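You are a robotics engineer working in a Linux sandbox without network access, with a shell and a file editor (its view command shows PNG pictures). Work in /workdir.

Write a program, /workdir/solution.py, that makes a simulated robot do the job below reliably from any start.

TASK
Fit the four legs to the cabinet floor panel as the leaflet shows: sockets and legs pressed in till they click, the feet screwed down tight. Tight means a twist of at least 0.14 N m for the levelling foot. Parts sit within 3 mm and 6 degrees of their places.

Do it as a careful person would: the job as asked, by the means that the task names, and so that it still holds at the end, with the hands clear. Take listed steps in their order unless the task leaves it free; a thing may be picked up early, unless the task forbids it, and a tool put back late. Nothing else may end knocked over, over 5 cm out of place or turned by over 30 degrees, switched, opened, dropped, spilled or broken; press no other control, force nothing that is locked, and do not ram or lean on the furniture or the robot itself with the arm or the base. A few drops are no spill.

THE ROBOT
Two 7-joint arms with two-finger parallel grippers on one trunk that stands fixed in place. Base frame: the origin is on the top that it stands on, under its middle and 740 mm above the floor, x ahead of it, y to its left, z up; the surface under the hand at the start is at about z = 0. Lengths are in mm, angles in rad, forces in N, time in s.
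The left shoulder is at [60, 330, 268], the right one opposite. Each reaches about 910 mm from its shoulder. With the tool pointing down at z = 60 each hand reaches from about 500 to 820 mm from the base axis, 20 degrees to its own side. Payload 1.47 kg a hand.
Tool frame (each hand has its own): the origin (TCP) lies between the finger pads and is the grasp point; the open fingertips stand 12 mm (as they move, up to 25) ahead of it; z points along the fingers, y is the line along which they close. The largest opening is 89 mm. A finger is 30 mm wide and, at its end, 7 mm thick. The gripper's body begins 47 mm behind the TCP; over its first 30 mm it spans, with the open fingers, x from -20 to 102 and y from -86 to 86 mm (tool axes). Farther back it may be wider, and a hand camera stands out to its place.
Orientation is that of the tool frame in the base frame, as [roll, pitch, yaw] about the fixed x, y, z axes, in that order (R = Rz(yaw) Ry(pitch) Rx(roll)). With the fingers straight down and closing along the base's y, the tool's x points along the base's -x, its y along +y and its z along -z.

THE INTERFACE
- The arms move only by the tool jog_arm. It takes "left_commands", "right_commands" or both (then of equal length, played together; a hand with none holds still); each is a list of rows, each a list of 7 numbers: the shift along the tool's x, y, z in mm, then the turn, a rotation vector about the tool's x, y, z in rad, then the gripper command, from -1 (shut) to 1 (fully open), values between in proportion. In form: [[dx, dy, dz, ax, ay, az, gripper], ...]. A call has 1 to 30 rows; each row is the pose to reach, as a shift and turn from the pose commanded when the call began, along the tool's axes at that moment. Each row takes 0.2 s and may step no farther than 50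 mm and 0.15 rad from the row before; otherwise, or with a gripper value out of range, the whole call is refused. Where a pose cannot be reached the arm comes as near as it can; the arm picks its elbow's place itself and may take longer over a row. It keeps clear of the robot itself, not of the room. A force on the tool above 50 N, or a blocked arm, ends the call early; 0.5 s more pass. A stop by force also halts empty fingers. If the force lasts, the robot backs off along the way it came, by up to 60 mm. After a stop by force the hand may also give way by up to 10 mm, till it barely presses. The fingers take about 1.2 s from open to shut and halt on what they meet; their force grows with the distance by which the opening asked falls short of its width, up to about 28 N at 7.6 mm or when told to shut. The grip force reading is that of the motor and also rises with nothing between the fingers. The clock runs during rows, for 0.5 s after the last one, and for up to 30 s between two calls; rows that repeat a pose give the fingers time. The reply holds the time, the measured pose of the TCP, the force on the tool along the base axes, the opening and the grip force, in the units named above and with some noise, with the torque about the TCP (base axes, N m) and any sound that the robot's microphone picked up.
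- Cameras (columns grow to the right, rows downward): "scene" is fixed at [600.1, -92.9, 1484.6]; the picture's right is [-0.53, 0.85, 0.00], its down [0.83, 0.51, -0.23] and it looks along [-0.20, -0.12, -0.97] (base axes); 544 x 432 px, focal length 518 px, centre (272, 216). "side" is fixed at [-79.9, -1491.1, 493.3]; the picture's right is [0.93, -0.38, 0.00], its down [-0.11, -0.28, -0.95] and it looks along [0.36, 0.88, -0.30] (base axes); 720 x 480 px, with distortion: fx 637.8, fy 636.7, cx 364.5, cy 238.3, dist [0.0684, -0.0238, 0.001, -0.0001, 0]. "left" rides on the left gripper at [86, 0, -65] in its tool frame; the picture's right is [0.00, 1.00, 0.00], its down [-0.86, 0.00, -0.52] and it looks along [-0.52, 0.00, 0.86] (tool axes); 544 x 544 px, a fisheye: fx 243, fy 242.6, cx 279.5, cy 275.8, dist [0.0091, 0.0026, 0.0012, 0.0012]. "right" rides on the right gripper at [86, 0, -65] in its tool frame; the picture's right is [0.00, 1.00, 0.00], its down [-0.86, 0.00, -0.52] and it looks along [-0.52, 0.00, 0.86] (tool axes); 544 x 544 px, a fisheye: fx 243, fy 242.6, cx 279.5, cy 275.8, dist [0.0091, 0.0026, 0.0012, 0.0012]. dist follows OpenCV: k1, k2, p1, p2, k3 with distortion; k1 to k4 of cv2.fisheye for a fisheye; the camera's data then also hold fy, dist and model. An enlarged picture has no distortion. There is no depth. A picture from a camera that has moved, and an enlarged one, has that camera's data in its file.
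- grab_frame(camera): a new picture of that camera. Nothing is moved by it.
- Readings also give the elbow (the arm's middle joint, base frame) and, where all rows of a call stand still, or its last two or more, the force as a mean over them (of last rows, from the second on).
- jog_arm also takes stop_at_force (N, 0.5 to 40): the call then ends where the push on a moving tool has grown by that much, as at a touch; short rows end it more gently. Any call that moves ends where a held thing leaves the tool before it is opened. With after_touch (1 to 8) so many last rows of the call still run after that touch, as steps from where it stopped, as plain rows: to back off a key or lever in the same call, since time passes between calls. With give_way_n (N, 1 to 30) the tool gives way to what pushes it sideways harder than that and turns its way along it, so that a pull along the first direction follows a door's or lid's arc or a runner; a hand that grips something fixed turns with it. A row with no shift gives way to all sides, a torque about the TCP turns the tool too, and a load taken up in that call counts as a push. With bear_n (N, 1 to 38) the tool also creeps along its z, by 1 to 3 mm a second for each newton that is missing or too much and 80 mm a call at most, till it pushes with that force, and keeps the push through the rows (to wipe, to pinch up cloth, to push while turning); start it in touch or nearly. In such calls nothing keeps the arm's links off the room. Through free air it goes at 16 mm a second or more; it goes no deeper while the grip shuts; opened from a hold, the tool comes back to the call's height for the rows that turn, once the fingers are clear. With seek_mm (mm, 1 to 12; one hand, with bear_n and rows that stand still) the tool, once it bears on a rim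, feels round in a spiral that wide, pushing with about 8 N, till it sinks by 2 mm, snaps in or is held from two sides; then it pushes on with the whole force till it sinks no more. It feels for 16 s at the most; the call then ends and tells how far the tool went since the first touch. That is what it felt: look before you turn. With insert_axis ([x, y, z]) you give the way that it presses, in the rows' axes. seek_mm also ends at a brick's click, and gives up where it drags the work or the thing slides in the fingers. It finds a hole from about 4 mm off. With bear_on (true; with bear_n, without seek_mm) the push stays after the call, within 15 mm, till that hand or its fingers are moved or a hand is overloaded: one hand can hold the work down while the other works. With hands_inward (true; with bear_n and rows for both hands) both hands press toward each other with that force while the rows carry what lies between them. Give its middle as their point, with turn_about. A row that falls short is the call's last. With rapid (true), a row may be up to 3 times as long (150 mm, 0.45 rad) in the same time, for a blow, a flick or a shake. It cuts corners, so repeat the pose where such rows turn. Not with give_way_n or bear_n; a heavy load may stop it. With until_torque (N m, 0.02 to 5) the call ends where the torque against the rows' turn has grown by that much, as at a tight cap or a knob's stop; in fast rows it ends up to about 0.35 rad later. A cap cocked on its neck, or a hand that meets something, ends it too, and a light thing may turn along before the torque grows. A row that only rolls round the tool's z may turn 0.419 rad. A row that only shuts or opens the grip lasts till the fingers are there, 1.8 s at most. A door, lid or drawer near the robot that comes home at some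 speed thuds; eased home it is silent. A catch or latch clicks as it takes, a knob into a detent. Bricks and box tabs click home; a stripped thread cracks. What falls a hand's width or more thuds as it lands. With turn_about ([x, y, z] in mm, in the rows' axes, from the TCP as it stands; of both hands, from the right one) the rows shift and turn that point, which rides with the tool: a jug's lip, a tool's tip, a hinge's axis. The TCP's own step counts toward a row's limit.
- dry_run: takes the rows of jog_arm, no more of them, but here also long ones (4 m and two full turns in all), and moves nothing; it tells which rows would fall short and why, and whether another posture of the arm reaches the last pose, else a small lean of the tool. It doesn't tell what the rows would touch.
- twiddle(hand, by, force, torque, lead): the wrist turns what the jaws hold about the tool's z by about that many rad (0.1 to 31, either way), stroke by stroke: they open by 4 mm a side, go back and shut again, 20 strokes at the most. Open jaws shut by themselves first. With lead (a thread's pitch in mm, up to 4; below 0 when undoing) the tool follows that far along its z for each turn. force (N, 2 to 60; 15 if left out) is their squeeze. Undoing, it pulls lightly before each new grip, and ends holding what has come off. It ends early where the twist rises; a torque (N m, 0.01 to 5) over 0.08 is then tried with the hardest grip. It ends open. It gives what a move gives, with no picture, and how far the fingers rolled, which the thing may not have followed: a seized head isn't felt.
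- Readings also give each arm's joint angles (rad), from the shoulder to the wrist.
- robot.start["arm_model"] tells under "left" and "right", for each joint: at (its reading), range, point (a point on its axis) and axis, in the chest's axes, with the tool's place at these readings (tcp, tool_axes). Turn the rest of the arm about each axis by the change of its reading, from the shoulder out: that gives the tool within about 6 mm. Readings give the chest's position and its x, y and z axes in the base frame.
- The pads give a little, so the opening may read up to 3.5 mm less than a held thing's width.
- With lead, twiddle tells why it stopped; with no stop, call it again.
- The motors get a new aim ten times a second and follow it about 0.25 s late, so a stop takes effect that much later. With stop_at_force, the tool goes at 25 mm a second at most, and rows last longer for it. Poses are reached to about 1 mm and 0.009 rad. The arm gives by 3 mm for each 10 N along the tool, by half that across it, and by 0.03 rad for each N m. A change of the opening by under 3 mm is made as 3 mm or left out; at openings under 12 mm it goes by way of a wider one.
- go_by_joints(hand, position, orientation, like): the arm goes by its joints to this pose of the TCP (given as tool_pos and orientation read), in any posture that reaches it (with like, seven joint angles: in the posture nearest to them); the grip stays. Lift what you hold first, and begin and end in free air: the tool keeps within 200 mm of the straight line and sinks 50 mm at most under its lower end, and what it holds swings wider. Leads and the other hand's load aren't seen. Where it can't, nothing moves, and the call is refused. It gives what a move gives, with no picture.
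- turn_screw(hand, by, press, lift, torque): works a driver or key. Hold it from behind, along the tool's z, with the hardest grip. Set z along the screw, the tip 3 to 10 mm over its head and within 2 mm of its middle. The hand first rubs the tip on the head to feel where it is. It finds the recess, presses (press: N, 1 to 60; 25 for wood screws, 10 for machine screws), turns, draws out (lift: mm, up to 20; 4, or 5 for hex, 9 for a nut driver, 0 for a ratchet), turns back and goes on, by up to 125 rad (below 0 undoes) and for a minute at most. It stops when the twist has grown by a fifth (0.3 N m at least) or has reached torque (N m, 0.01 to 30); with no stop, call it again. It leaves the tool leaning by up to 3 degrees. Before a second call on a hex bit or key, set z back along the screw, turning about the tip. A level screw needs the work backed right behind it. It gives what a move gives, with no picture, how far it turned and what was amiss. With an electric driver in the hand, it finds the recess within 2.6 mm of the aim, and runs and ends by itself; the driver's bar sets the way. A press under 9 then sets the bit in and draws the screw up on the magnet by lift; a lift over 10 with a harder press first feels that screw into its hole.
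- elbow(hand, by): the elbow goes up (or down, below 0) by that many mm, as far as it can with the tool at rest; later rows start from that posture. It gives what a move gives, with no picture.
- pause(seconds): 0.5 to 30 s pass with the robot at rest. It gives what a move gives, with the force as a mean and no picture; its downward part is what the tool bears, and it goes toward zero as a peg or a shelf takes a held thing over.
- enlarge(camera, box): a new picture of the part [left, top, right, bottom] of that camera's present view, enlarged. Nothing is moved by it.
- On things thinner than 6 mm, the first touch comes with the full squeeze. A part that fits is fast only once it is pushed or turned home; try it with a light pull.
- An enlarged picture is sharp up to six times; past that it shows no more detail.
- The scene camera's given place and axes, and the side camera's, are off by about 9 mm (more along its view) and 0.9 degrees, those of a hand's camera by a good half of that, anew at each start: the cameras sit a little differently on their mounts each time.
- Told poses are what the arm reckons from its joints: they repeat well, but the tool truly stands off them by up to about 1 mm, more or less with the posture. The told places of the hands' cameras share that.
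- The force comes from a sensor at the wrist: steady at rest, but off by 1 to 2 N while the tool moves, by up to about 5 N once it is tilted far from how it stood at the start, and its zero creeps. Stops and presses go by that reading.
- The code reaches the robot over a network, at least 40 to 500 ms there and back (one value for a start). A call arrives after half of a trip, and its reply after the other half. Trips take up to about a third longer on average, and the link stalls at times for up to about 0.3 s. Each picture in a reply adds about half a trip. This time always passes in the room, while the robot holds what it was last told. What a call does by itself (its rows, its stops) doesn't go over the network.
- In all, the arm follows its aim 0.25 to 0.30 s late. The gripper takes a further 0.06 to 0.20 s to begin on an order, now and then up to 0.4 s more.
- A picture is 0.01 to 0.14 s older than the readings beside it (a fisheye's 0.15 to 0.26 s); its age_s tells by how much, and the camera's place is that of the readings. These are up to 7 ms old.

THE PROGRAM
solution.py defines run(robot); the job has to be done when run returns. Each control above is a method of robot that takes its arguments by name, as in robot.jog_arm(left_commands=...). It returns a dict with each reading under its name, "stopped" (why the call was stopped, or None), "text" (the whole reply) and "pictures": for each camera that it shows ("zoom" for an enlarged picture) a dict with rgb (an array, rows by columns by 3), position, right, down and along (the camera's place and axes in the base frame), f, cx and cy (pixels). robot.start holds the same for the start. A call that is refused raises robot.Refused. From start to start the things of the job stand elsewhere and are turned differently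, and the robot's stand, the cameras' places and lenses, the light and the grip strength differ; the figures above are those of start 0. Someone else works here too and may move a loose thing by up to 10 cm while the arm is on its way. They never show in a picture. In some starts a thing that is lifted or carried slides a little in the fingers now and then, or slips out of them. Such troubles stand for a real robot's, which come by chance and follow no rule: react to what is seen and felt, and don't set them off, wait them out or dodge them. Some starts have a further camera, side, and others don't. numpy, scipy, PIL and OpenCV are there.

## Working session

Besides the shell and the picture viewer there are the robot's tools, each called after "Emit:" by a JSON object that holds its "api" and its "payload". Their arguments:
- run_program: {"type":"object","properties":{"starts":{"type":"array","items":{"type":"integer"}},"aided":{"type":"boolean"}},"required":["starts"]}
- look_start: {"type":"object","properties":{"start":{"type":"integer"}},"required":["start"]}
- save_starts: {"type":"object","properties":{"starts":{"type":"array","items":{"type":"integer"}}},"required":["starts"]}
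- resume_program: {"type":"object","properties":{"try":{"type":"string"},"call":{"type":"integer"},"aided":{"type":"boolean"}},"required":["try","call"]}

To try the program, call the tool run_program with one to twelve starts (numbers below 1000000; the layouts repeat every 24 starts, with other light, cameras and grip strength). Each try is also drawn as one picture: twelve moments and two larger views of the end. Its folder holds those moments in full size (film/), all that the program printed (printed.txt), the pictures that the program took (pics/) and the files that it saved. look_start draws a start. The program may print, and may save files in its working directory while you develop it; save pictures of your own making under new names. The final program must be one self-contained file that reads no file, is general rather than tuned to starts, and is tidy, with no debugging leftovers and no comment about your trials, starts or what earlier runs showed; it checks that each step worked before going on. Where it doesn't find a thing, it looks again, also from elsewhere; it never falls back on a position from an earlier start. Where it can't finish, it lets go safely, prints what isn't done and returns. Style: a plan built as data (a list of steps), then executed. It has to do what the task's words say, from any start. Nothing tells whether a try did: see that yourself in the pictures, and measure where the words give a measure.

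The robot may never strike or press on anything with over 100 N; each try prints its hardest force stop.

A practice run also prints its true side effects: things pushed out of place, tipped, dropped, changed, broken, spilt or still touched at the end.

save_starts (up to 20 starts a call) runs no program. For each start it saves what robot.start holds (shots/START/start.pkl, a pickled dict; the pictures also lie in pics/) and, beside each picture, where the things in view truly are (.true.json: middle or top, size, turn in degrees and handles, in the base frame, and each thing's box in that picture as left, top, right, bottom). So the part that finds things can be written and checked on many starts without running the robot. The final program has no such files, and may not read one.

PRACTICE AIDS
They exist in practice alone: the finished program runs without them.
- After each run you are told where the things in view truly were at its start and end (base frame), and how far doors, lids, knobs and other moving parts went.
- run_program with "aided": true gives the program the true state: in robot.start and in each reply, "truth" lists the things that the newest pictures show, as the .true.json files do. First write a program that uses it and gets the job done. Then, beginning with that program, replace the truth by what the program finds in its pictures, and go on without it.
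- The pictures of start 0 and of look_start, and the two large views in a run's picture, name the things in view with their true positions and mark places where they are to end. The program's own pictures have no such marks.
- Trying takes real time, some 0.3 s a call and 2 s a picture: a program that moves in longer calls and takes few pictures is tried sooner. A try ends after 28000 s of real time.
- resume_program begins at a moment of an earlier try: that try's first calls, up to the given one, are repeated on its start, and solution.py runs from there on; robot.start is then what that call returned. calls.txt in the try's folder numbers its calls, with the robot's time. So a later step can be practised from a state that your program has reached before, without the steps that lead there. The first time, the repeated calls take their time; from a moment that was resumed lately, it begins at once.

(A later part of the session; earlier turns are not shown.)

```bash
cd /workdir; cat src/50_rig.py; cat src/30_parts.py; cat build.py; cat edit.py
```

```text
# -------------------------------------------------------------- the controls

class Rig:
    """The robot's controls, in terms of poses."""

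    def __init__(self, robot):
        self.robot = robot
        self.readings = dict(robot.start)
        self.openings = {hand: OPEN for hand in HANDS}
        # Where the hand camera's told place puts the tool, against the tool's own reading.
        self.offsets = {hand: np.zeros(3) for hand in HANDS}
        self.clicked = False

    def call(self, name, **arguments):
        try:
            reply = getattr(self.robot, name)(**arguments)
        except self.robot.Refused as refusal:
            raise Setback(f'{name} was refused: {refusal}') from None
        self.readings.update(reply)
        self.clicked |= any(sound in str(reply.get('heard')) for sound in ('snap', 'click'))
        return reply

    def joints(self, hand):
        return np.array(self.readings[f'{hand}_joint angles'], float)

    def width(self, hand):
        return self.readings[f'{hand}_gripper_width']

    def pose(self, hand):
        turn = Rotation.from_euler('xyz', self.readings[f'{hand}_orientation']).as_rotvec()
        return pose_of(self.readings[f'{hand}_tool_pos'] + self.offsets[hand], turn)

    def picture(self, camera):
        """A picture taken with the arms at rest."""
        self.call('pause', seconds=0.5)
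        picture = self.call('grab_frame', camera=camera)['pictures'][camera]
        if camera in HANDS:
            self.offsets[camera] += picture['position'] - (self.pose(camera) @ CAMERA)[:3, 3]
        return picture

    def jog(self, hand, steps, **options):
        rows = [[*map(float, step), 2 * float(self.openings[hand]) / OPEN - 1] for step in steps]
        return self.call('jog_arm', **{f'{hand}_commands': rows}, **options)

    def move(self, hand, goal, stride=30.0, **options):
        """Go straight to a pose."""
        way = inverse(self.pose(hand)) @ goal
        step = np.append(way[:3, 3], turn_of(way))
        count = min(int(max(length(step[:3]) / stride, length(step[3:]) / 0.12)) + 1, 30)
        return self.jog(hand, np.outer(np.arange(1, count + 1) / count, step), **options)

    def shift(self, hand, shift, **options):
        return self.move(hand, shifted(self.pose(hand), shift), **options)

    def roll(self, hand, last_joint):
        """Turn the hand about its own axis till the last joint reads so."""
        turn = (last_joint - self.joints(hand)[6]) * MIRROR[hand][1]
        count = int(abs(turn) / 0.3) + 1
        return self.jog(hand, np.outer(np.arange(1, count + 1) / count, (0, 0, 0, 0, 0, turn)))

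    def grip(self, hand, opening):
        self.openings[hand] = opening
        return self.jog(hand, np.zeros((1, 6)))

    def bear(self, hand, force, rows=3, shift=(0, 0, 0), **options):
        """Press straight down, at rest or while shifting."""
        axes = self.pose(hand)[:3, :3]
        steps = np.outer(np.arange(1, rows + 1) / rows, (*(shift @ axes), 0, 0, 0))
        return self.jog(hand, steps, bear_n=force, insert_axis=(-axes[2]).tolist(), **options)

    def go(self, hand, joints):
        """Go to a posture by the joints; a way that is refused is gone in shorter steps."""
        pose, start = tool_pose(hand, joints), self.joints(hand)
        try:
            return self.call('go_by_joints', hand=hand, position=pose[:3, 3].tolist(), like=joints.tolist(),
                             orientation=Rotation.from_matrix(pose[:3, :3]).as_euler('xyz').tolist())
        except Setback:
            if np.abs(joints - start).max() < 0.25:
                return self.move(hand, pose)
        reply = self.go(hand, (start + joints) / 2)
        stuck = np.abs(joints - self.joints(hand)).max() > 0.8 * np.abs(joints - start).max()
        return reply if reply['stopped'] or stuck else self.go(hand, joints)


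# ----------------------------------------------------------- the loose parts

SIGHT = 680.0       # parts are looked for up to this far from a hand camera
Fit = namedtuple('Fit', 'score area part')


class PartFinder:
    """Explains the patches of one hand-camera view that are neither wood nor panel."""

    def __init__(self, view, scene):
        self.view, self.scene = view, scene
        self.kinds = [kind for kind in SHAPES if scene.needed(kind)]
        pixels = np.stack(np.meshgrid(*(np.arange(0.5, size, 2) for size in view.size[::-1])), -1)
        self.places = cv2.resize(view.ground(pixels, PANEL[2]).astype(np.float32), view.size[::-1])
        on_panel = scene.inset(scene.panel, PANEL, self.places) > 3
        on_bench = scene.inset(scene.bench, BENCH, self.places) > 35
        self.range = length(self.places - view.pose[:3, 3])
        dark = view.grey < 0.42 * view.level
        bluish = (view.tint < -0.085) & (view.grey < 1.05 * view.level)
        neutral = (view.tint < WOOD_TINT / 2) & (view.grey < 1.1 * view.level)
        white = cv2.dilate(view.grey * (on_panel & view.clear), np.ones((81, 81), np.uint8))
        patch = np.where(on_panel, dark | bluish | (view.grey < np.where(view.tint < -0.03, 0.68, 0.5) * white),
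                         neutral | (dark & (view.tint * view.grey < 0.11 * view.level)))
        corners = itertools.product(*((-size / 2 - 3, size / 2 + 3) for size in PANEL[:2]), (0, PANEL[2]))
        panel_side = view.hull(apply(scene.panel, list(corners))) & ~on_panel
        doubtful = (panel_side | ~on_bench) & ~(bluish & on_bench) & (view.grey > 0.25 * view.level)
        self.known = view.clear & ~doubtful & (self.range < SIGHT + 150)
        self.patch = cv2.morphologyEx((patch & self.known).astype(np.uint8), cv2.MORPH_OPEN, disc(1)) > 0
        self.yellow = (view.tint > 1.0) & (view.rgb[..., 1] > 0.6 * view.rgb[..., RED]) & self.known & on_bench
        self.yellow &= view.rgb[..., RED] > 0.7 * view.level
        for hole in range(len(HOLES)):
            self.explain(scene.stack(hole) or ((PANEL[2] - 1, PANEL[2], HOLE_RADIUS + 2),), scene.hole_pose(hole))

    def cover(self, shape, pose):
        return fill(np.zeros(self.view.size, np.uint8), silhouette(self.view, shape, self.view.to_camera @ pose))

    def explain(self, shape, pose):
        self.known &= cv2.dilate(self.cover(shape, pose), disc(2)) == 0

    def shares(self, part):
        """How much of a part's image is in plain view, how much of that is patch, and how much around it."""
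        cover = self.cover(part.shape, part.pose)
        x, y, width, height = cv2.boundingRect(cover)
        margin = max(2, min(width, height) // 7)
        window = np.s_[max(y - 2 * margin, 0):y + height + 2 * margin, max(x - 2 * margin, 0):x + width + 2 * margin]
        cover, known, patch = cover[window], self.known[window], self.patch[window]
        inside = (cv2.erode(cover, disc(1)) > 0) & known
        around = (cv2.dilate(cover, disc(margin + 1)) > cv2.dilate(cover, disc(1))) & known
        if inside.sum() < 40:
            return 0, 0, 1, inside, window
        whole = cv2.contourArea(cv2.convexHull(np.concatenate(
            silhouette(self.view, part.shape, self.view.to_camera @ part.pose))))
        return (cover & known).sum() / whole, patch[inside].mean(), patch[around].sum() / (around.sum() + 1), inside, window

    def refine(self, kind, rest, xy, yaw):
        """Fit one guess to the edges and judge it."""
        view, shape = self.view, SHAPES[kind]
        floor = self.scene.floor((*xy, 0))
        start = resting_pose(kind, rest, (0, 0), yaw, floor)
        distance = length((*xy, floor) - view.pose[:3, 3])
        scale = view.focal[0] / distance
        values, support, hits = fit_edges(
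            [view], lambda view, relative: part_outline(view, shape, relative),
            lambda view, values: view.to_camera @ flat_pose(*(xy + values[:2]), values[2]) @ start,
            (15, 15, 0.3 if abs(start[2, 2]) < 0.99 else 1e-6), [round(2 + size * scale) for size in (7, 5, 3, 2, 0)])
        part = Part(kind, rest, flat_pose(*(xy + values[:2]), values[2]) @ start, distance)
        shown, filled, spill, inside, window = self.shares(part)
        if shown < 0.45 or filled < 0.7 or hits < 12 or self.yellow[window][inside].mean() > 0.01:
            return Fit(0, 0, part)
        brightness = np.percentile(view.grey[window][inside], 75) / view.level
        wrong_colour = max(0.58 - brightness, 0) if kind == 'foot' else max(brightness - 0.55, 0)
        score = support * min(filled + 0.1, 1) - 0.5 * spill - len(self.kinds) * wrong_colour - 0.06 * (rest > 0)
        part.distance = distance / min(shown + 0.15, 1) ** 2 / np.clip(score / 0.6, 0.5, 1)
        return Fit(score, inside.sum(), part)

    def guesses(self, seed, rests, every_heading=False):
        """For each kind of rest, the place and heading near a pixel that best cover the patch."""
        view = self.view
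        reach = int(min(115 * view.focal[0] / self.range[seed[1], seed[0]], 220)) + 4
        zoom = min(36 / reach, 1)
        size = round(2 * reach * zoom)
        warp = np.array([[zoom, 0, (reach - seed[0]) * zoom], [0, zoom, (reach - seed[1]) * zoom]])
        evidence = cv2.warpAffine(self.known * (2 * self.patch.astype(np.float32) - 1), warp, (size, size))
        floor = self.scene.floor(self.places[seed[1], seed[0]])
        found = []
        for kind, rest in rests:
            options = []
            standing = abs(np.sin(RESTS[kind][rest])) > 0.99
            for yaw in [0] if standing else np.arange(19) * 2 * np.pi / 19:
                middle = Part(kind, rest, resting_pose(kind, rest, (0, 0), yaw, floor)).middle
                pose = resting_pose(kind, rest, view.ground(seed, middle[2])[:2], yaw, floor)
                polygons = [(polygon - seed + reach) * zoom
                            for polygon in silhouette(view, SHAPES[kind], view.to_camera @ pose)]
                cover = fill(np.zeros((size, size), np.uint8), polygons)
                x, y, width, height = cv2.boundingRect(cover)
                if min(width, height) < 2:
                    continue
                cover = cover[y:y + height, x:x + width].astype(np.float32)
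                gain = cv2.matchTemplate(evidence, cover, cv2.TM_CCORR)
                # The seed has to stay inside the part.
                rows, columns = size // 2 - np.array(np.nonzero(cover))
                valid = (rows >= 0) & (columns >= 0) & (rows < gain.shape[0]) & (columns < gain.shape[1])
                if valid.any():
                    rows, columns = rows[valid], columns[valid]
                    best = np.argmax(gain[rows, columns])
                    pixel = seed + np.array([columns[best] - x, rows[best] - y]) / zoom
                    options.append((gain[rows[best], columns[best]], kind, rest, view.ground(pixel, middle[2])[:2], yaw))
            if every_heading or standing:
                found += options
            elif options:
                *best, yaw = max(options, key=lambda option: option[0])
                found += [(*best, yaw), (*best, yaw + np.pi)]
        most = max((guess[0] for guess in found), default=0)
        return [guess[1:] for guess in found if guess[0] > (0.7 if every_heading else 0.5) * most]

    def identify(self, seed):
        """The part that best explains the patch at a pixel, or None. Less usual rests are tried only in doubt."""
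        usual = [(kind, 0) for kind in self.kinds]
        unusual = [(kind, rest) for kind in self.kinds for rest in range(1, len(RESTS[kind]))]
        fits = [self.refine(*guess) for guess in self.guesses(seed, usual)]
        if all(fit.score < 0.75 for fit in fits):
            former = [(old.kind, old.rest, old.middle[:2], yaw_of(old.pose)) for old in self.scene.loose
                      if old.kind in self.kinds and self.cover(old.shape, old.pose)[seed[1], seed[0]]]
            fits += [self.refine(*guess) for guess in self.guesses(seed, unusual) + former]
        if all(fit.score < 0.55 for fit in fits) and self.range[seed[1], seed[0]] < 400:
            fits += [self.refine(*guess) for guess in self.guesses(seed, usual + unusual, every_heading=True)]
        largest = max((fit.area for fit in fits), default=0)
        rated = sorted(((fit.score + 0.3 * fit.area / largest, fit.part) for fit in fits if fit.score > 0.3),
                       key=lambda option: -option[0])
        if not rated:
            return None
        rating, part = rated[0]
        rival = max((score for score, other in rated if not other.is_like(part)), default=0)
        part.distance /= min(0.5 + 5 * (rating - rival), 1)
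        return part

    def search(self, sight):
        """The parts in view, and the places of patches that no part explains."""
        parts, doubts = [], []
        tried = self.range > sight
        for _ in range(20):
            thickness = cv2.distanceTransform((self.patch & self.known).astype(np.uint8), cv2.DIST_L2, 3)
            thickness *= (thickness > 2.5) * ~tried * self.range / self.view.focal[0]
            seed = np.array(cv2.minMaxLoc(thickness)[3])
            if thickness.max() < 10:
                break
            part = self.identify(seed)
            if part:
                parts.append(part)
                self.explain(part.shape, part.pose)
            else:
                doubts.append(self.places[seed[1], seed[0]])
                tried |= length(self.places - doubts[-1]) < 35
        return parts, doubts

    def is_gone(self, part):
        shown, filled = self.shares(part)[:2]
        return shown > 0.5 and filled < 0.4

    def clutter(self):
        """Places of the black and yellow things that are no part of the job."""
        count, _, stats, centres = cv2.connectedComponentsWithStats(self.yellow.astype(np.uint8))
        return [self.view.ground(centres[i], 45)[:2] for i in range(1, count) if stats[i, cv2.CC_STAT_AREA] > 15]


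import glob,sys
def source(dev=False):
    s=''.join(open(f).read() for f in sorted(glob.glob('/workdir/src/[0-8]*.py')))
    if dev: s+='\n\n'+open('/workdir/src/90_dev.py').read()
    return s
if __name__=='__main__':
    open('/workdir/solution.py','w').write(source('dev' in sys.argv))
def sub(p,*pairs):
    p='/workdir/src/'+p
    s=open(p).read()
    for a,b in pairs:
        assert s.count(a)==1,(p,a,s.count(a))
        s=s.replace(a,b)
    open(p,'w').write(s)
def between(p,a,b,new):
    p='/workdir/src/'+p
    s=open(p).read()
    assert s.count(a)==1,(a,s.count(a))
    i=s.index(a); j=s.index(b,i+1)
    open(p,'w').write(s[:i]+new+s[j:])
```

```bash
cd /workdir; cat src/20_vision.py
```

```text
# ------------------------------------------------------------------ pictures

RED, BLUE = 0, 2
WOOD_TINT = 0.33    # log(red / blue) of the bench top over that of white
GLARE = 0.2         # pixels by which bright areas spread into dark ones
CELL = 10.0
GRID = np.stack(np.meshgrid(np.arange(-700, 1400, CELL), np.arange(-1300, 1300, CELL), indexing='ij'), -1)
Outline = namedtuple('Outline', 'points normals channels')


def at_height(xy, height):
    return np.concatenate([xy, np.full(xy.shape[:-1] + (1,), height)], -1)


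def disc(radius):
    return cv2.getStructuringElement(cv2.MORPH_ELLIPSE, (2 * radius + 1,) * 2)


def fill(mask, polygons, value=1):
    for polygon in polygons:
        cv2.fillConvexPoly(mask, np.round(np.clip(polygon, -4e3, 4e3) * 8).astype(np.int32), value, shift=3)
    return mask


class View:
    """A picture with its camera, and the pixels in which the robot is not in the way."""

    def __init__(self, camera, picture, robot_spheres, mount=np.zeros(6)):
        self.camera = camera
        axes = np.array([picture['right'], picture['down'], picture['along']], float).T
        self.told = pose_of(picture['position'], Rotation.from_matrix(axes).as_rotvec())
        self.focal = np.array([picture['f'], picture.get('fy', picture['f'])])
        self.centre = np.array([picture['cx'], picture['cy']])
        self.fisheye = picture['dist'] if picture.get('model') == 'fisheye' else None
        self.rgb = cv2.GaussianBlur(np.asarray(picture['rgb'], np.float32), (0, 0), 0.8)
        self.size = self.rgb.shape[:2]
        self.robot_spheres = robot_spheres
        self.mount(mount)
        self.sort_colours()

    def mount(self, error):
        """Correct the told pose by the camera's mounting error, and mask the robot."""
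        self.pose = self.told @ pose_of(error[:3], error[3:])
        self.to_camera = inverse(self.pose)
        clear = np.ones(self.size, np.uint8)
        if self.fisheye is not None:
            clear[:] = 0
            cv2.circle(clear, (self.size[1] // 2, self.size[0] // 2), self.size[0] // 2 - 9, 1, -1)
        centres, radii = apply(self.to_camera, self.robot_spheres[:, :3]), self.robot_spheres[:, 3]
        distance = length(centres)
        radii = radii + 1.5 + 0.015 * distance
        shown = (distance > 1.2 * radii) & (centres[:, 2] > -0.3 * distance)
        centres, radii, distance = centres[shown], radii[shown], distance[shown]
        side = np.cross(centres, (0.6, 0.8, 0))
        side /= length(side)[:, None]
        ahead = centres / distance[:, None]
        turn = np.arange(12)[:, None, None] * np.pi / 6
        rims = ahead + np.tan(np.arcsin(radii / distance))[:, None] * (
            np.cos(turn) * side + np.sin(turn) * np.cross(ahead, side))
        fill(clear, self.image_of(rims).swapaxes(0, 1)[(rims[..., 2] > -0.7).all(0)], 0)
        self.clear = clear > 0

    def sort_colours(self):
        """Find the camera's colour cast, and with it the wood and the white."""
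        smooth = cv2.blur(self.rgb, (3, 3))
        self.grey = smooth.mean(2)
        tint = np.log((smooth[..., RED] + 2) / (smooth[..., BLUE] + 2))
        counts, edges = np.histogram(tint[(self.grey > 60) & (self.grey < 245)], np.arange(-0.2, 0.8, 0.01))
        counts = np.sqrt(ndimage.gaussian_filter1d(counts.astype(float), 3))
        apart = round(WOOD_TINT * 100)
        cast = edges[np.argmax(counts[:50] + counts[apart:apart + 50])]
        self.tint = tint - cast
        self.wood = (self.tint > WOOD_TINT / 2) & (self.tint < 0.75) & (self.grey > 25)
        wood = self.wood & self.clear
        self.level = np.median(self.grey[wood]) if wood.sum() > 2000 else 0.8 * np.percentile(self.grey, 80)
        self.wood &= self.grey > 0.3 * self.level
        self.white = (self.tint < WOOD_TINT / 2) & (self.grey > 0.7 * self.level)

    def bend(self, angle):
        return angle * np.polyval([*self.fisheye[::-1], 1], angle * angle)

    def image_of(self, points):
        """Pixels of points that are given in the camera's frame."""
        if self.fisheye is None:
            scale = 1 / np.maximum(points[..., 2], 1e-3)
        else:
            out = np.hypot(points[..., 0], points[..., 1]) + 1e-9
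            scale = self.bend(np.arctan2(out, points[..., 2])) / out
        return points[..., :2] * scale[..., None] * self.focal + self.centre

    def project(self, points):
        return self.image_of(apply(self.to_camera, points))

    def ground(self, pixels, height):
        """Where the rays through pixels of a hand camera meet a level plane."""
        flat = (np.asarray(pixels, float) - self.centre) / self.focal
        bent = angle = length(flat)[..., None] + 1e-9
        for _ in range(4):
            angle = angle * bent / self.bend(angle)
        rays = np.concatenate([flat * np.sin(angle) / bent, np.cos(angle)], -1) @ self.pose[:3, :3].T
        return self.pose[:3, 3] + rays * (height - self.pose[2, 3]) / np.minimum(rays[..., 2:], -1e-3)

    def sample(self, mask, pixels):
        """A mask's values at pixels; zero outside the picture."""
        column, row = np.moveaxis(np.round(np.clip(pixels, -1, 9999)).astype(int), -1, 0)
        inside = (column >= 0) & (column < self.size[1]) & (row >= 0) & (row < self.size[0])
        return mask[row * inside, column * inside] * inside

    def hull(self, corners):
        """The image of a convex solid, as a mask."""
        share = np.linspace(0, 1, 9)[:, None, None, None]
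        points = apply(self.to_camera, corners[:, None] * share + corners * (1 - share)).reshape(-1, 3)
        pixels = self.image_of(points[points[:, 2] > 0]).astype(np.float32)
        return fill(np.zeros(self.size, np.uint8), [cv2.convexHull(pixels)[:, 0]] if len(pixels) else []) > 0

    def hide(self, mask):
        self.clear = self.clear & ~mask

    def edges(self, pixels, outline, span):
        """For each pixel, the way along its normal to a bright-to-dark edge, and whether there is one."""
        ways = np.arange(-span - 1, span + 1.01, 0.5)
        probes = (pixels[:, None] + ways[:, None] * outline.normals[:, None]).astype(np.float32)
        rows = np.arange(len(pixels))
        values = cv2.remap(self.rgb, probes, None, cv2.INTER_LINEAR)[rows, :, outline.channels]
        fall = values[:, :-2] - values[:, 2:]
        weight = 1 - 0.4 * (ways[1:-1] / span) ** 2
        # The panel's own edge is the one that begins in its white top.
        white = values[:, np.maximum(np.arange(fall.shape[1]) - 2, 0)] / (values.max(1, keepdims=True) + 1)
        weight = weight * np.where(outline.channels[:, None] == BLUE, white ** 3, 1)
        best = np.argmax((fall * weight)[:, 2:-2], 1) + 2
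        best += np.argmax([fall[rows, best + k] for k in (-1, 0, 1)], 0) - 1
        before, peak, after = (fall[rows, best + k] for k in (-1, 0, 1))
        way = ways[best + 1] - GLARE + 0.25 * (after - before) / np.maximum(2 * peak - before - after, 1e-3)
        found = (peak >= np.maximum(before, after)) & (peak > 2 + 0.03 * values[rows, best])
        return way, found & self.sample(self.clear, pixels + way[:, None] * outline.normals)


# ------------------------------------------------- outlines and their fitting

@lru_cache(maxsize=None)
def rims_of(shape):
    turn = np.arange(32) * np.pi / 16
    return np.array([[(radius * np.cos(a), radius * np.sin(a), z) for z in (low, high) for a in turn]
                     for low, high, radius in shape])


def silhouette(view, shape, relative):
    """Convex polygons that make up a part's image; relative is its pose in the camera."""
    pixels = view.image_of(apply(relative, rims_of(shape))).astype(np.float32)
    return [cv2.convexHull(rims)[:, 0] for rims in pixels]


def part_outline(view, shape, relative):
    """Points of a part that lie on the border of its image."""
    rims = rims_of(shape)
    pixels = view.image_of(apply(relative, rims))
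    hulls = []
    for points, image in zip(rims, pixels):
        order = cv2.convexHull(image.astype(np.float32), returnPoints=False)[:, 0]
        sides = image[np.roll(order, -1)] - image[order]
        inward = sides[:, ::-1] * (-1, 1) / (length(sides)[:, None] + 1e-9)
        spans = points[np.roll(order, -1)] - points[order]
        counts = np.ceil(length(spans) / 4.5).astype(int)
        which = np.repeat(np.arange(len(order)), counts)
        share = np.concatenate([(np.arange(count) + 0.5) / count for count in counts])
        hulls.append((points[order][which] + share[:, None] * spans[which], inward[which],
                      image[order][which] + share[:, None] * sides[which], inward, (inward * image[order]).sum(1)))
    points, normals = [], []
    for hull in hulls:
        outer = np.ones(len(hull[0]), bool)
        for other in hulls:
            if other is not hull:
                outer &= (hull[2] @ other[3].T - other[4]).min(1) < -0.2
        points.append(hull[0][outer])
        normals.append(hull[1][outer])
    points = np.concatenate(points)
    return Outline(points, np.concatenate(normals), np.full(len(points), RED))


def panel_outline(view, scene, relative):
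    """The panel's edges, its empty holes and the borders of the parts fitted to it."""
    half = np.array(PANEL[:2]) / 2
    points, along = [], []
    for axis, side in itertools.product((0, 1), (1, -1)):
        for way in np.arange(4 - half[1 - axis], half[1 - axis] - 3, 6):
            points.append(np.append(np.roll((side * half[axis], way), axis), PANEL[2]))
            along.append(np.append(np.roll((side, 0), axis), 0))
    ring = np.array([(np.cos(a), np.sin(a), 0) for a in np.arange(24) * np.pi / 12])
    outlines = []
    for hole, place in enumerate(HOLES):
        if scene.fitted[hole]:
            foot = pose_of((*place[:2], 0))
            stack = part_outline(view, scene.stack(hole), relative @ foot)
            outlines.append(stack._replace(points=apply(foot, stack.points)))
        else:
            points += list(place + HOLE_RADIUS * ring)
            along += list(-ring)
    points, outward = np.array(points), np.array(along)
    pixels = view.image_of(apply(relative, points))
    tangents = view.image_of(apply(relative, points + np.cross(UP, outward))) - pixels
    normals = tangents[:, ::-1] * (-1, 1) / (length(tangents)[:, None] + 1e-9)
    outlines.append(Outline(points, normals, np.full(len(points), BLUE)))
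    return Outline(*(np.concatenate(column) for column in zip(*outlines)))


def match_edges(view, outline, relative, span):
    """Outline points with the edge found for each, and the number of points in plain view."""
    pixels = view.image_of(apply(relative, outline.points))
    shown = view.sample(view.clear, pixels)
    outline, pixels = Outline(*(column[shown] for column in outline)), pixels[shown]
    if not shown.any():
        return outline.points, outline.normals, np.zeros(0), 0
    way, found = view.edges(pixels, outline, span)
    targets = (pixels * outline.normals).sum(1) + way
    return outline.points[found], outline.normals[found], targets[found], shown.sum()


def fit_edges(views, outline_of, relative_of, spread, spans):
    """Fit a model to the edges in views.

    relative_of(view, values) is the model's pose in a camera; the values start
    at zero and may stray by spread. Returns them, the share of the visible
    outline that then lies on an edge, and the number of such points.
    """
    spread = np.asarray(spread, float)
    values = np.zeros(len(spread))
    for span in spans:
        matches = []
        for view in views:
            relative = relative_of(view, values)
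            matches.append(match_edges(view, outline_of(view, relative), relative, span))

        def misses(trial):
            return np.concatenate([
                (view.image_of(apply(relative_of(view, trial), points)) * normals).sum(1) - targets
                for view, (points, normals, targets, _) in zip(views, matches)])

        miss = misses(values)
        slopes = np.array([misses(values + step) - miss for step in np.diag(spread * 1e-3)]).T * 1e3
        change = np.zeros(len(spread))
        for scale in np.geomspace(span / 2, max(span / 8, 0.5), 6):
            weights = 1 / (1 + ((miss + slopes @ change) / scale) ** 2) ** 2 / 2
            change = -np.linalg.solve((slopes.T * weights) @ slopes + np.eye(len(spread)),
                                      (slopes.T * weights) @ miss + values / spread)
        values = values + change * spread
    hits = np.exp(-(misses(values) / 0.9) ** 2).sum()
    return values, hits / max(sum(match[3] for match in matches), 1), hits


# ----------------------------------------------- the bench, leaflet and panel

def overhead(views, colour, height):
    """For each cell of the grid: how many views show the colour there, and how many another."""
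    having, lacking = np.zeros((2,) + GRID.shape[:2], np.float32)
    for view in views:
        points = at_height(GRID, height)
        pixels = view.project(points)
        steep = length(GRID - view.pose[:2, 3]) < 2.6 * (view.pose[2, 3] - height)
        shown, has = view.sample(view.clear, pixels) & steep, view.sample(getattr(view, colour), pixels)
        having += shown & has
        lacking += shown & ~has
    return having, lacking


def box(x, y, width, depth):
    """A rectangle with soft edges."""
    return np.clip(np.minimum(width / 2 - np.abs(x), depth / 2 - np.abs(y)) / CELL + 0.5, 0, 1)


def best_place(layers, reach, yaws, allowed=True):
    """The score and level pose at which patterns, as functions of x and y, best match their maps."""
    offsets = np.arange(-reach, reach + 1, CELL)
    dx, dy = np.meshgrid(offsets, offsets, indexing='ij')

    def match(yaw):
        x, y = dx * np.cos(yaw) + dy * np.sin(yaw), dy * np.cos(yaw) - dx * np.sin(yaw)
        score = sum(cv2.filter2D(layer.astype(np.float32), -1, pattern(x, y).astype(np.float32),
                                 borderType=cv2.BORDER_CONSTANT) for layer, pattern in layers)
        score = np.where(allowed, score, -np.inf)
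        return score.max(), yaw, tuple(GRID.reshape(-1, 2)[np.argmax(score)])

    yaw = max(map(match, yaws))[1]
    score, yaw, xy = max(map(match, yaw + np.radians([-2, -1, 0, 1, 2])))
    return score, flat_pose(*xy, yaw)


def find_bench(views):
    wood, other = overhead(views, 'wood', 0)
    share = (wood - other) / (wood + other + 0.5)
    inside = np.where(wood > 0, np.maximum(share, 0), 0.3 * share)
    return best_place([(inside, lambda x, y: box(x, y, *BENCH)),
                       (-share, lambda x, y: box(x, y, BENCH[0] + 200, BENCH[1] + 200) - box(x, y, *BENCH))],
                      950, np.radians(np.arange(0, 180, 4)), length(GRID) < 800)[1]


def find_panel(views, allowed):
    """The likeliest place of a white rectangle of the panel's size."""
    white, other = overhead(views, 'white', PANEL[2])
    share = (white - other) / (white + other + 0.5)
    width, depth = PANEL[:2]
    return best_place([(share, lambda x, y: 3 * box(x, y, width, depth) - 2 * box(x, y, width + 60, depth + 60))],
                      300, np.radians(np.arange(0, 180, 4)), allowed)[1]


def find_leaflet(views, scene):
    """The leaflet hides the wood under it and stands by the wall; returns it and the bench facing that wall."""
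    wood, other = overhead(views, 'wood', 0)
    points = at_height(GRID, 0)
    free = (scene.inset(scene.bench, BENCH, points) > 10) & (scene.inset(scene.panel, PANEL, points) < -10)
    hidden = free * (other - 3 * wood) / (other + 3 * wood + 0.3)
    width, depth = LEAFLET[:2]
    options = []
    for half_turn in (0, np.pi):
        bench = scene.bench @ flat_pose(0, 0, half_turn)
        from_wall = BENCH[1] / 2 - apply(inverse(bench), points)[..., 1]
        score, leaflet = best_place(
            [(hidden, lambda x, y: 2 * box(x, y + depth / 4, width, depth / 2)
              - box(x, y + depth / 4 + 20, width + 80, depth / 2 + 40))],
            300, yaw_of(bench) + np.radians(np.arange(-20, 21, 4)), (from_wall > 50) & (from_wall < 300))
        options.append((score, leaflet, bench))
    return max(options, key=lambda option: option[0])[1:]


def refine_panel(view, scene, panel, spans):
    """The panel's pose from its edges in one view, with the support for it."""
    values, support, hits = fit_edges(
        [view], lambda view, relative: panel_outline(view, scene, relative),
        lambda view, values: view.to_camera @ panel @ flat_pose(*values), (10, 10, 0.05), spans)
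    return panel @ flat_pose(*values), support, hits


def slid(held, shift, pivot):
    """A part's pose in the hand once it has shifted and pivoted between the pads."""
    return pose_of(shift + 10 * UP, (0, pivot, 0)) @ shifted(held, -10 * UP)


def refine_hold(view, shape, held):
    """A part's pose in the hand from its edges, with the support for it."""
    tool = view.to_camera @ view.told @ inverse(CAMERA)
    values, support, hits = fit_edges(
        [view], lambda view, relative: part_outline(view, shape, relative),
        lambda view, values: tool @ slid(held, values[:3], values[3]), (2, 0.7, 2, 0.05), (16, 9, 4, 2))
    return slid(held, values[:3], values[3]), support, hits


def find_hold(view, shape, held, down):
    """The same, also where the part has slid far; down is in the tool's axes."""
    found = refine_hold(view, shape, held)
    if found[1] < 0.7:
        fits = [refine_hold(view, shape, slid(held, slide * down * (1, 0, 1), pivot))
                for slide in (0, 6, 12, 18) for pivot in (-0.4, -0.2, 0, 0.2, 0.4)]
        best = max(fits, key=lambda fit: fit[1] * (fit[2] > 20))
        if best[1] > max(found[1] + 0.2, 0.6) and best[2] > 20:
            return refine_hold(view, shape, best[0])
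    return found


def seat_error(view, scene, hole):
    """How far the topmost part in a hole stands over its seat, with the support for it."""
    shape, kind = scene.stack(hole)[-2:], scene.fitted[hole][-1]
    fits = []
    for start in np.linspace(0, ENTRY[kind] - SEAT[kind], 4):
        values, support, _ = fit_edges(
            [view], lambda view, relative: part_outline(view, shape, relative),
            lambda view, values: view.to_camera @ scene.hole_pose(hole, start + values[0]), (5,), (12, 6, 3, 2))
        fits.append((start + values[0], support))
    return max(fits, key=lambda fit: fit[1] - 0.005 * abs(fit[0]))


def calibrate(views, scene):
    """One hand camera's mounting error and the panel's pose, from several views of it."""
    values, support, hits = fit_edges(
        views, lambda view, relative: panel_outline(view, scene, relative),
        lambda view, values: inverse(view.told @ pose_of(values[:3], values[3:6]))
        @ scene.panel @ flat_pose(*values[6:]),
        (6, 6, 10, 0.01, 0.01, 0.01, 15, 15, 0.05), (14, 9, 5, 3, 2, 2))
    return values[:6], scene.panel @ flat_pose(*values[6:]), support, hits
```

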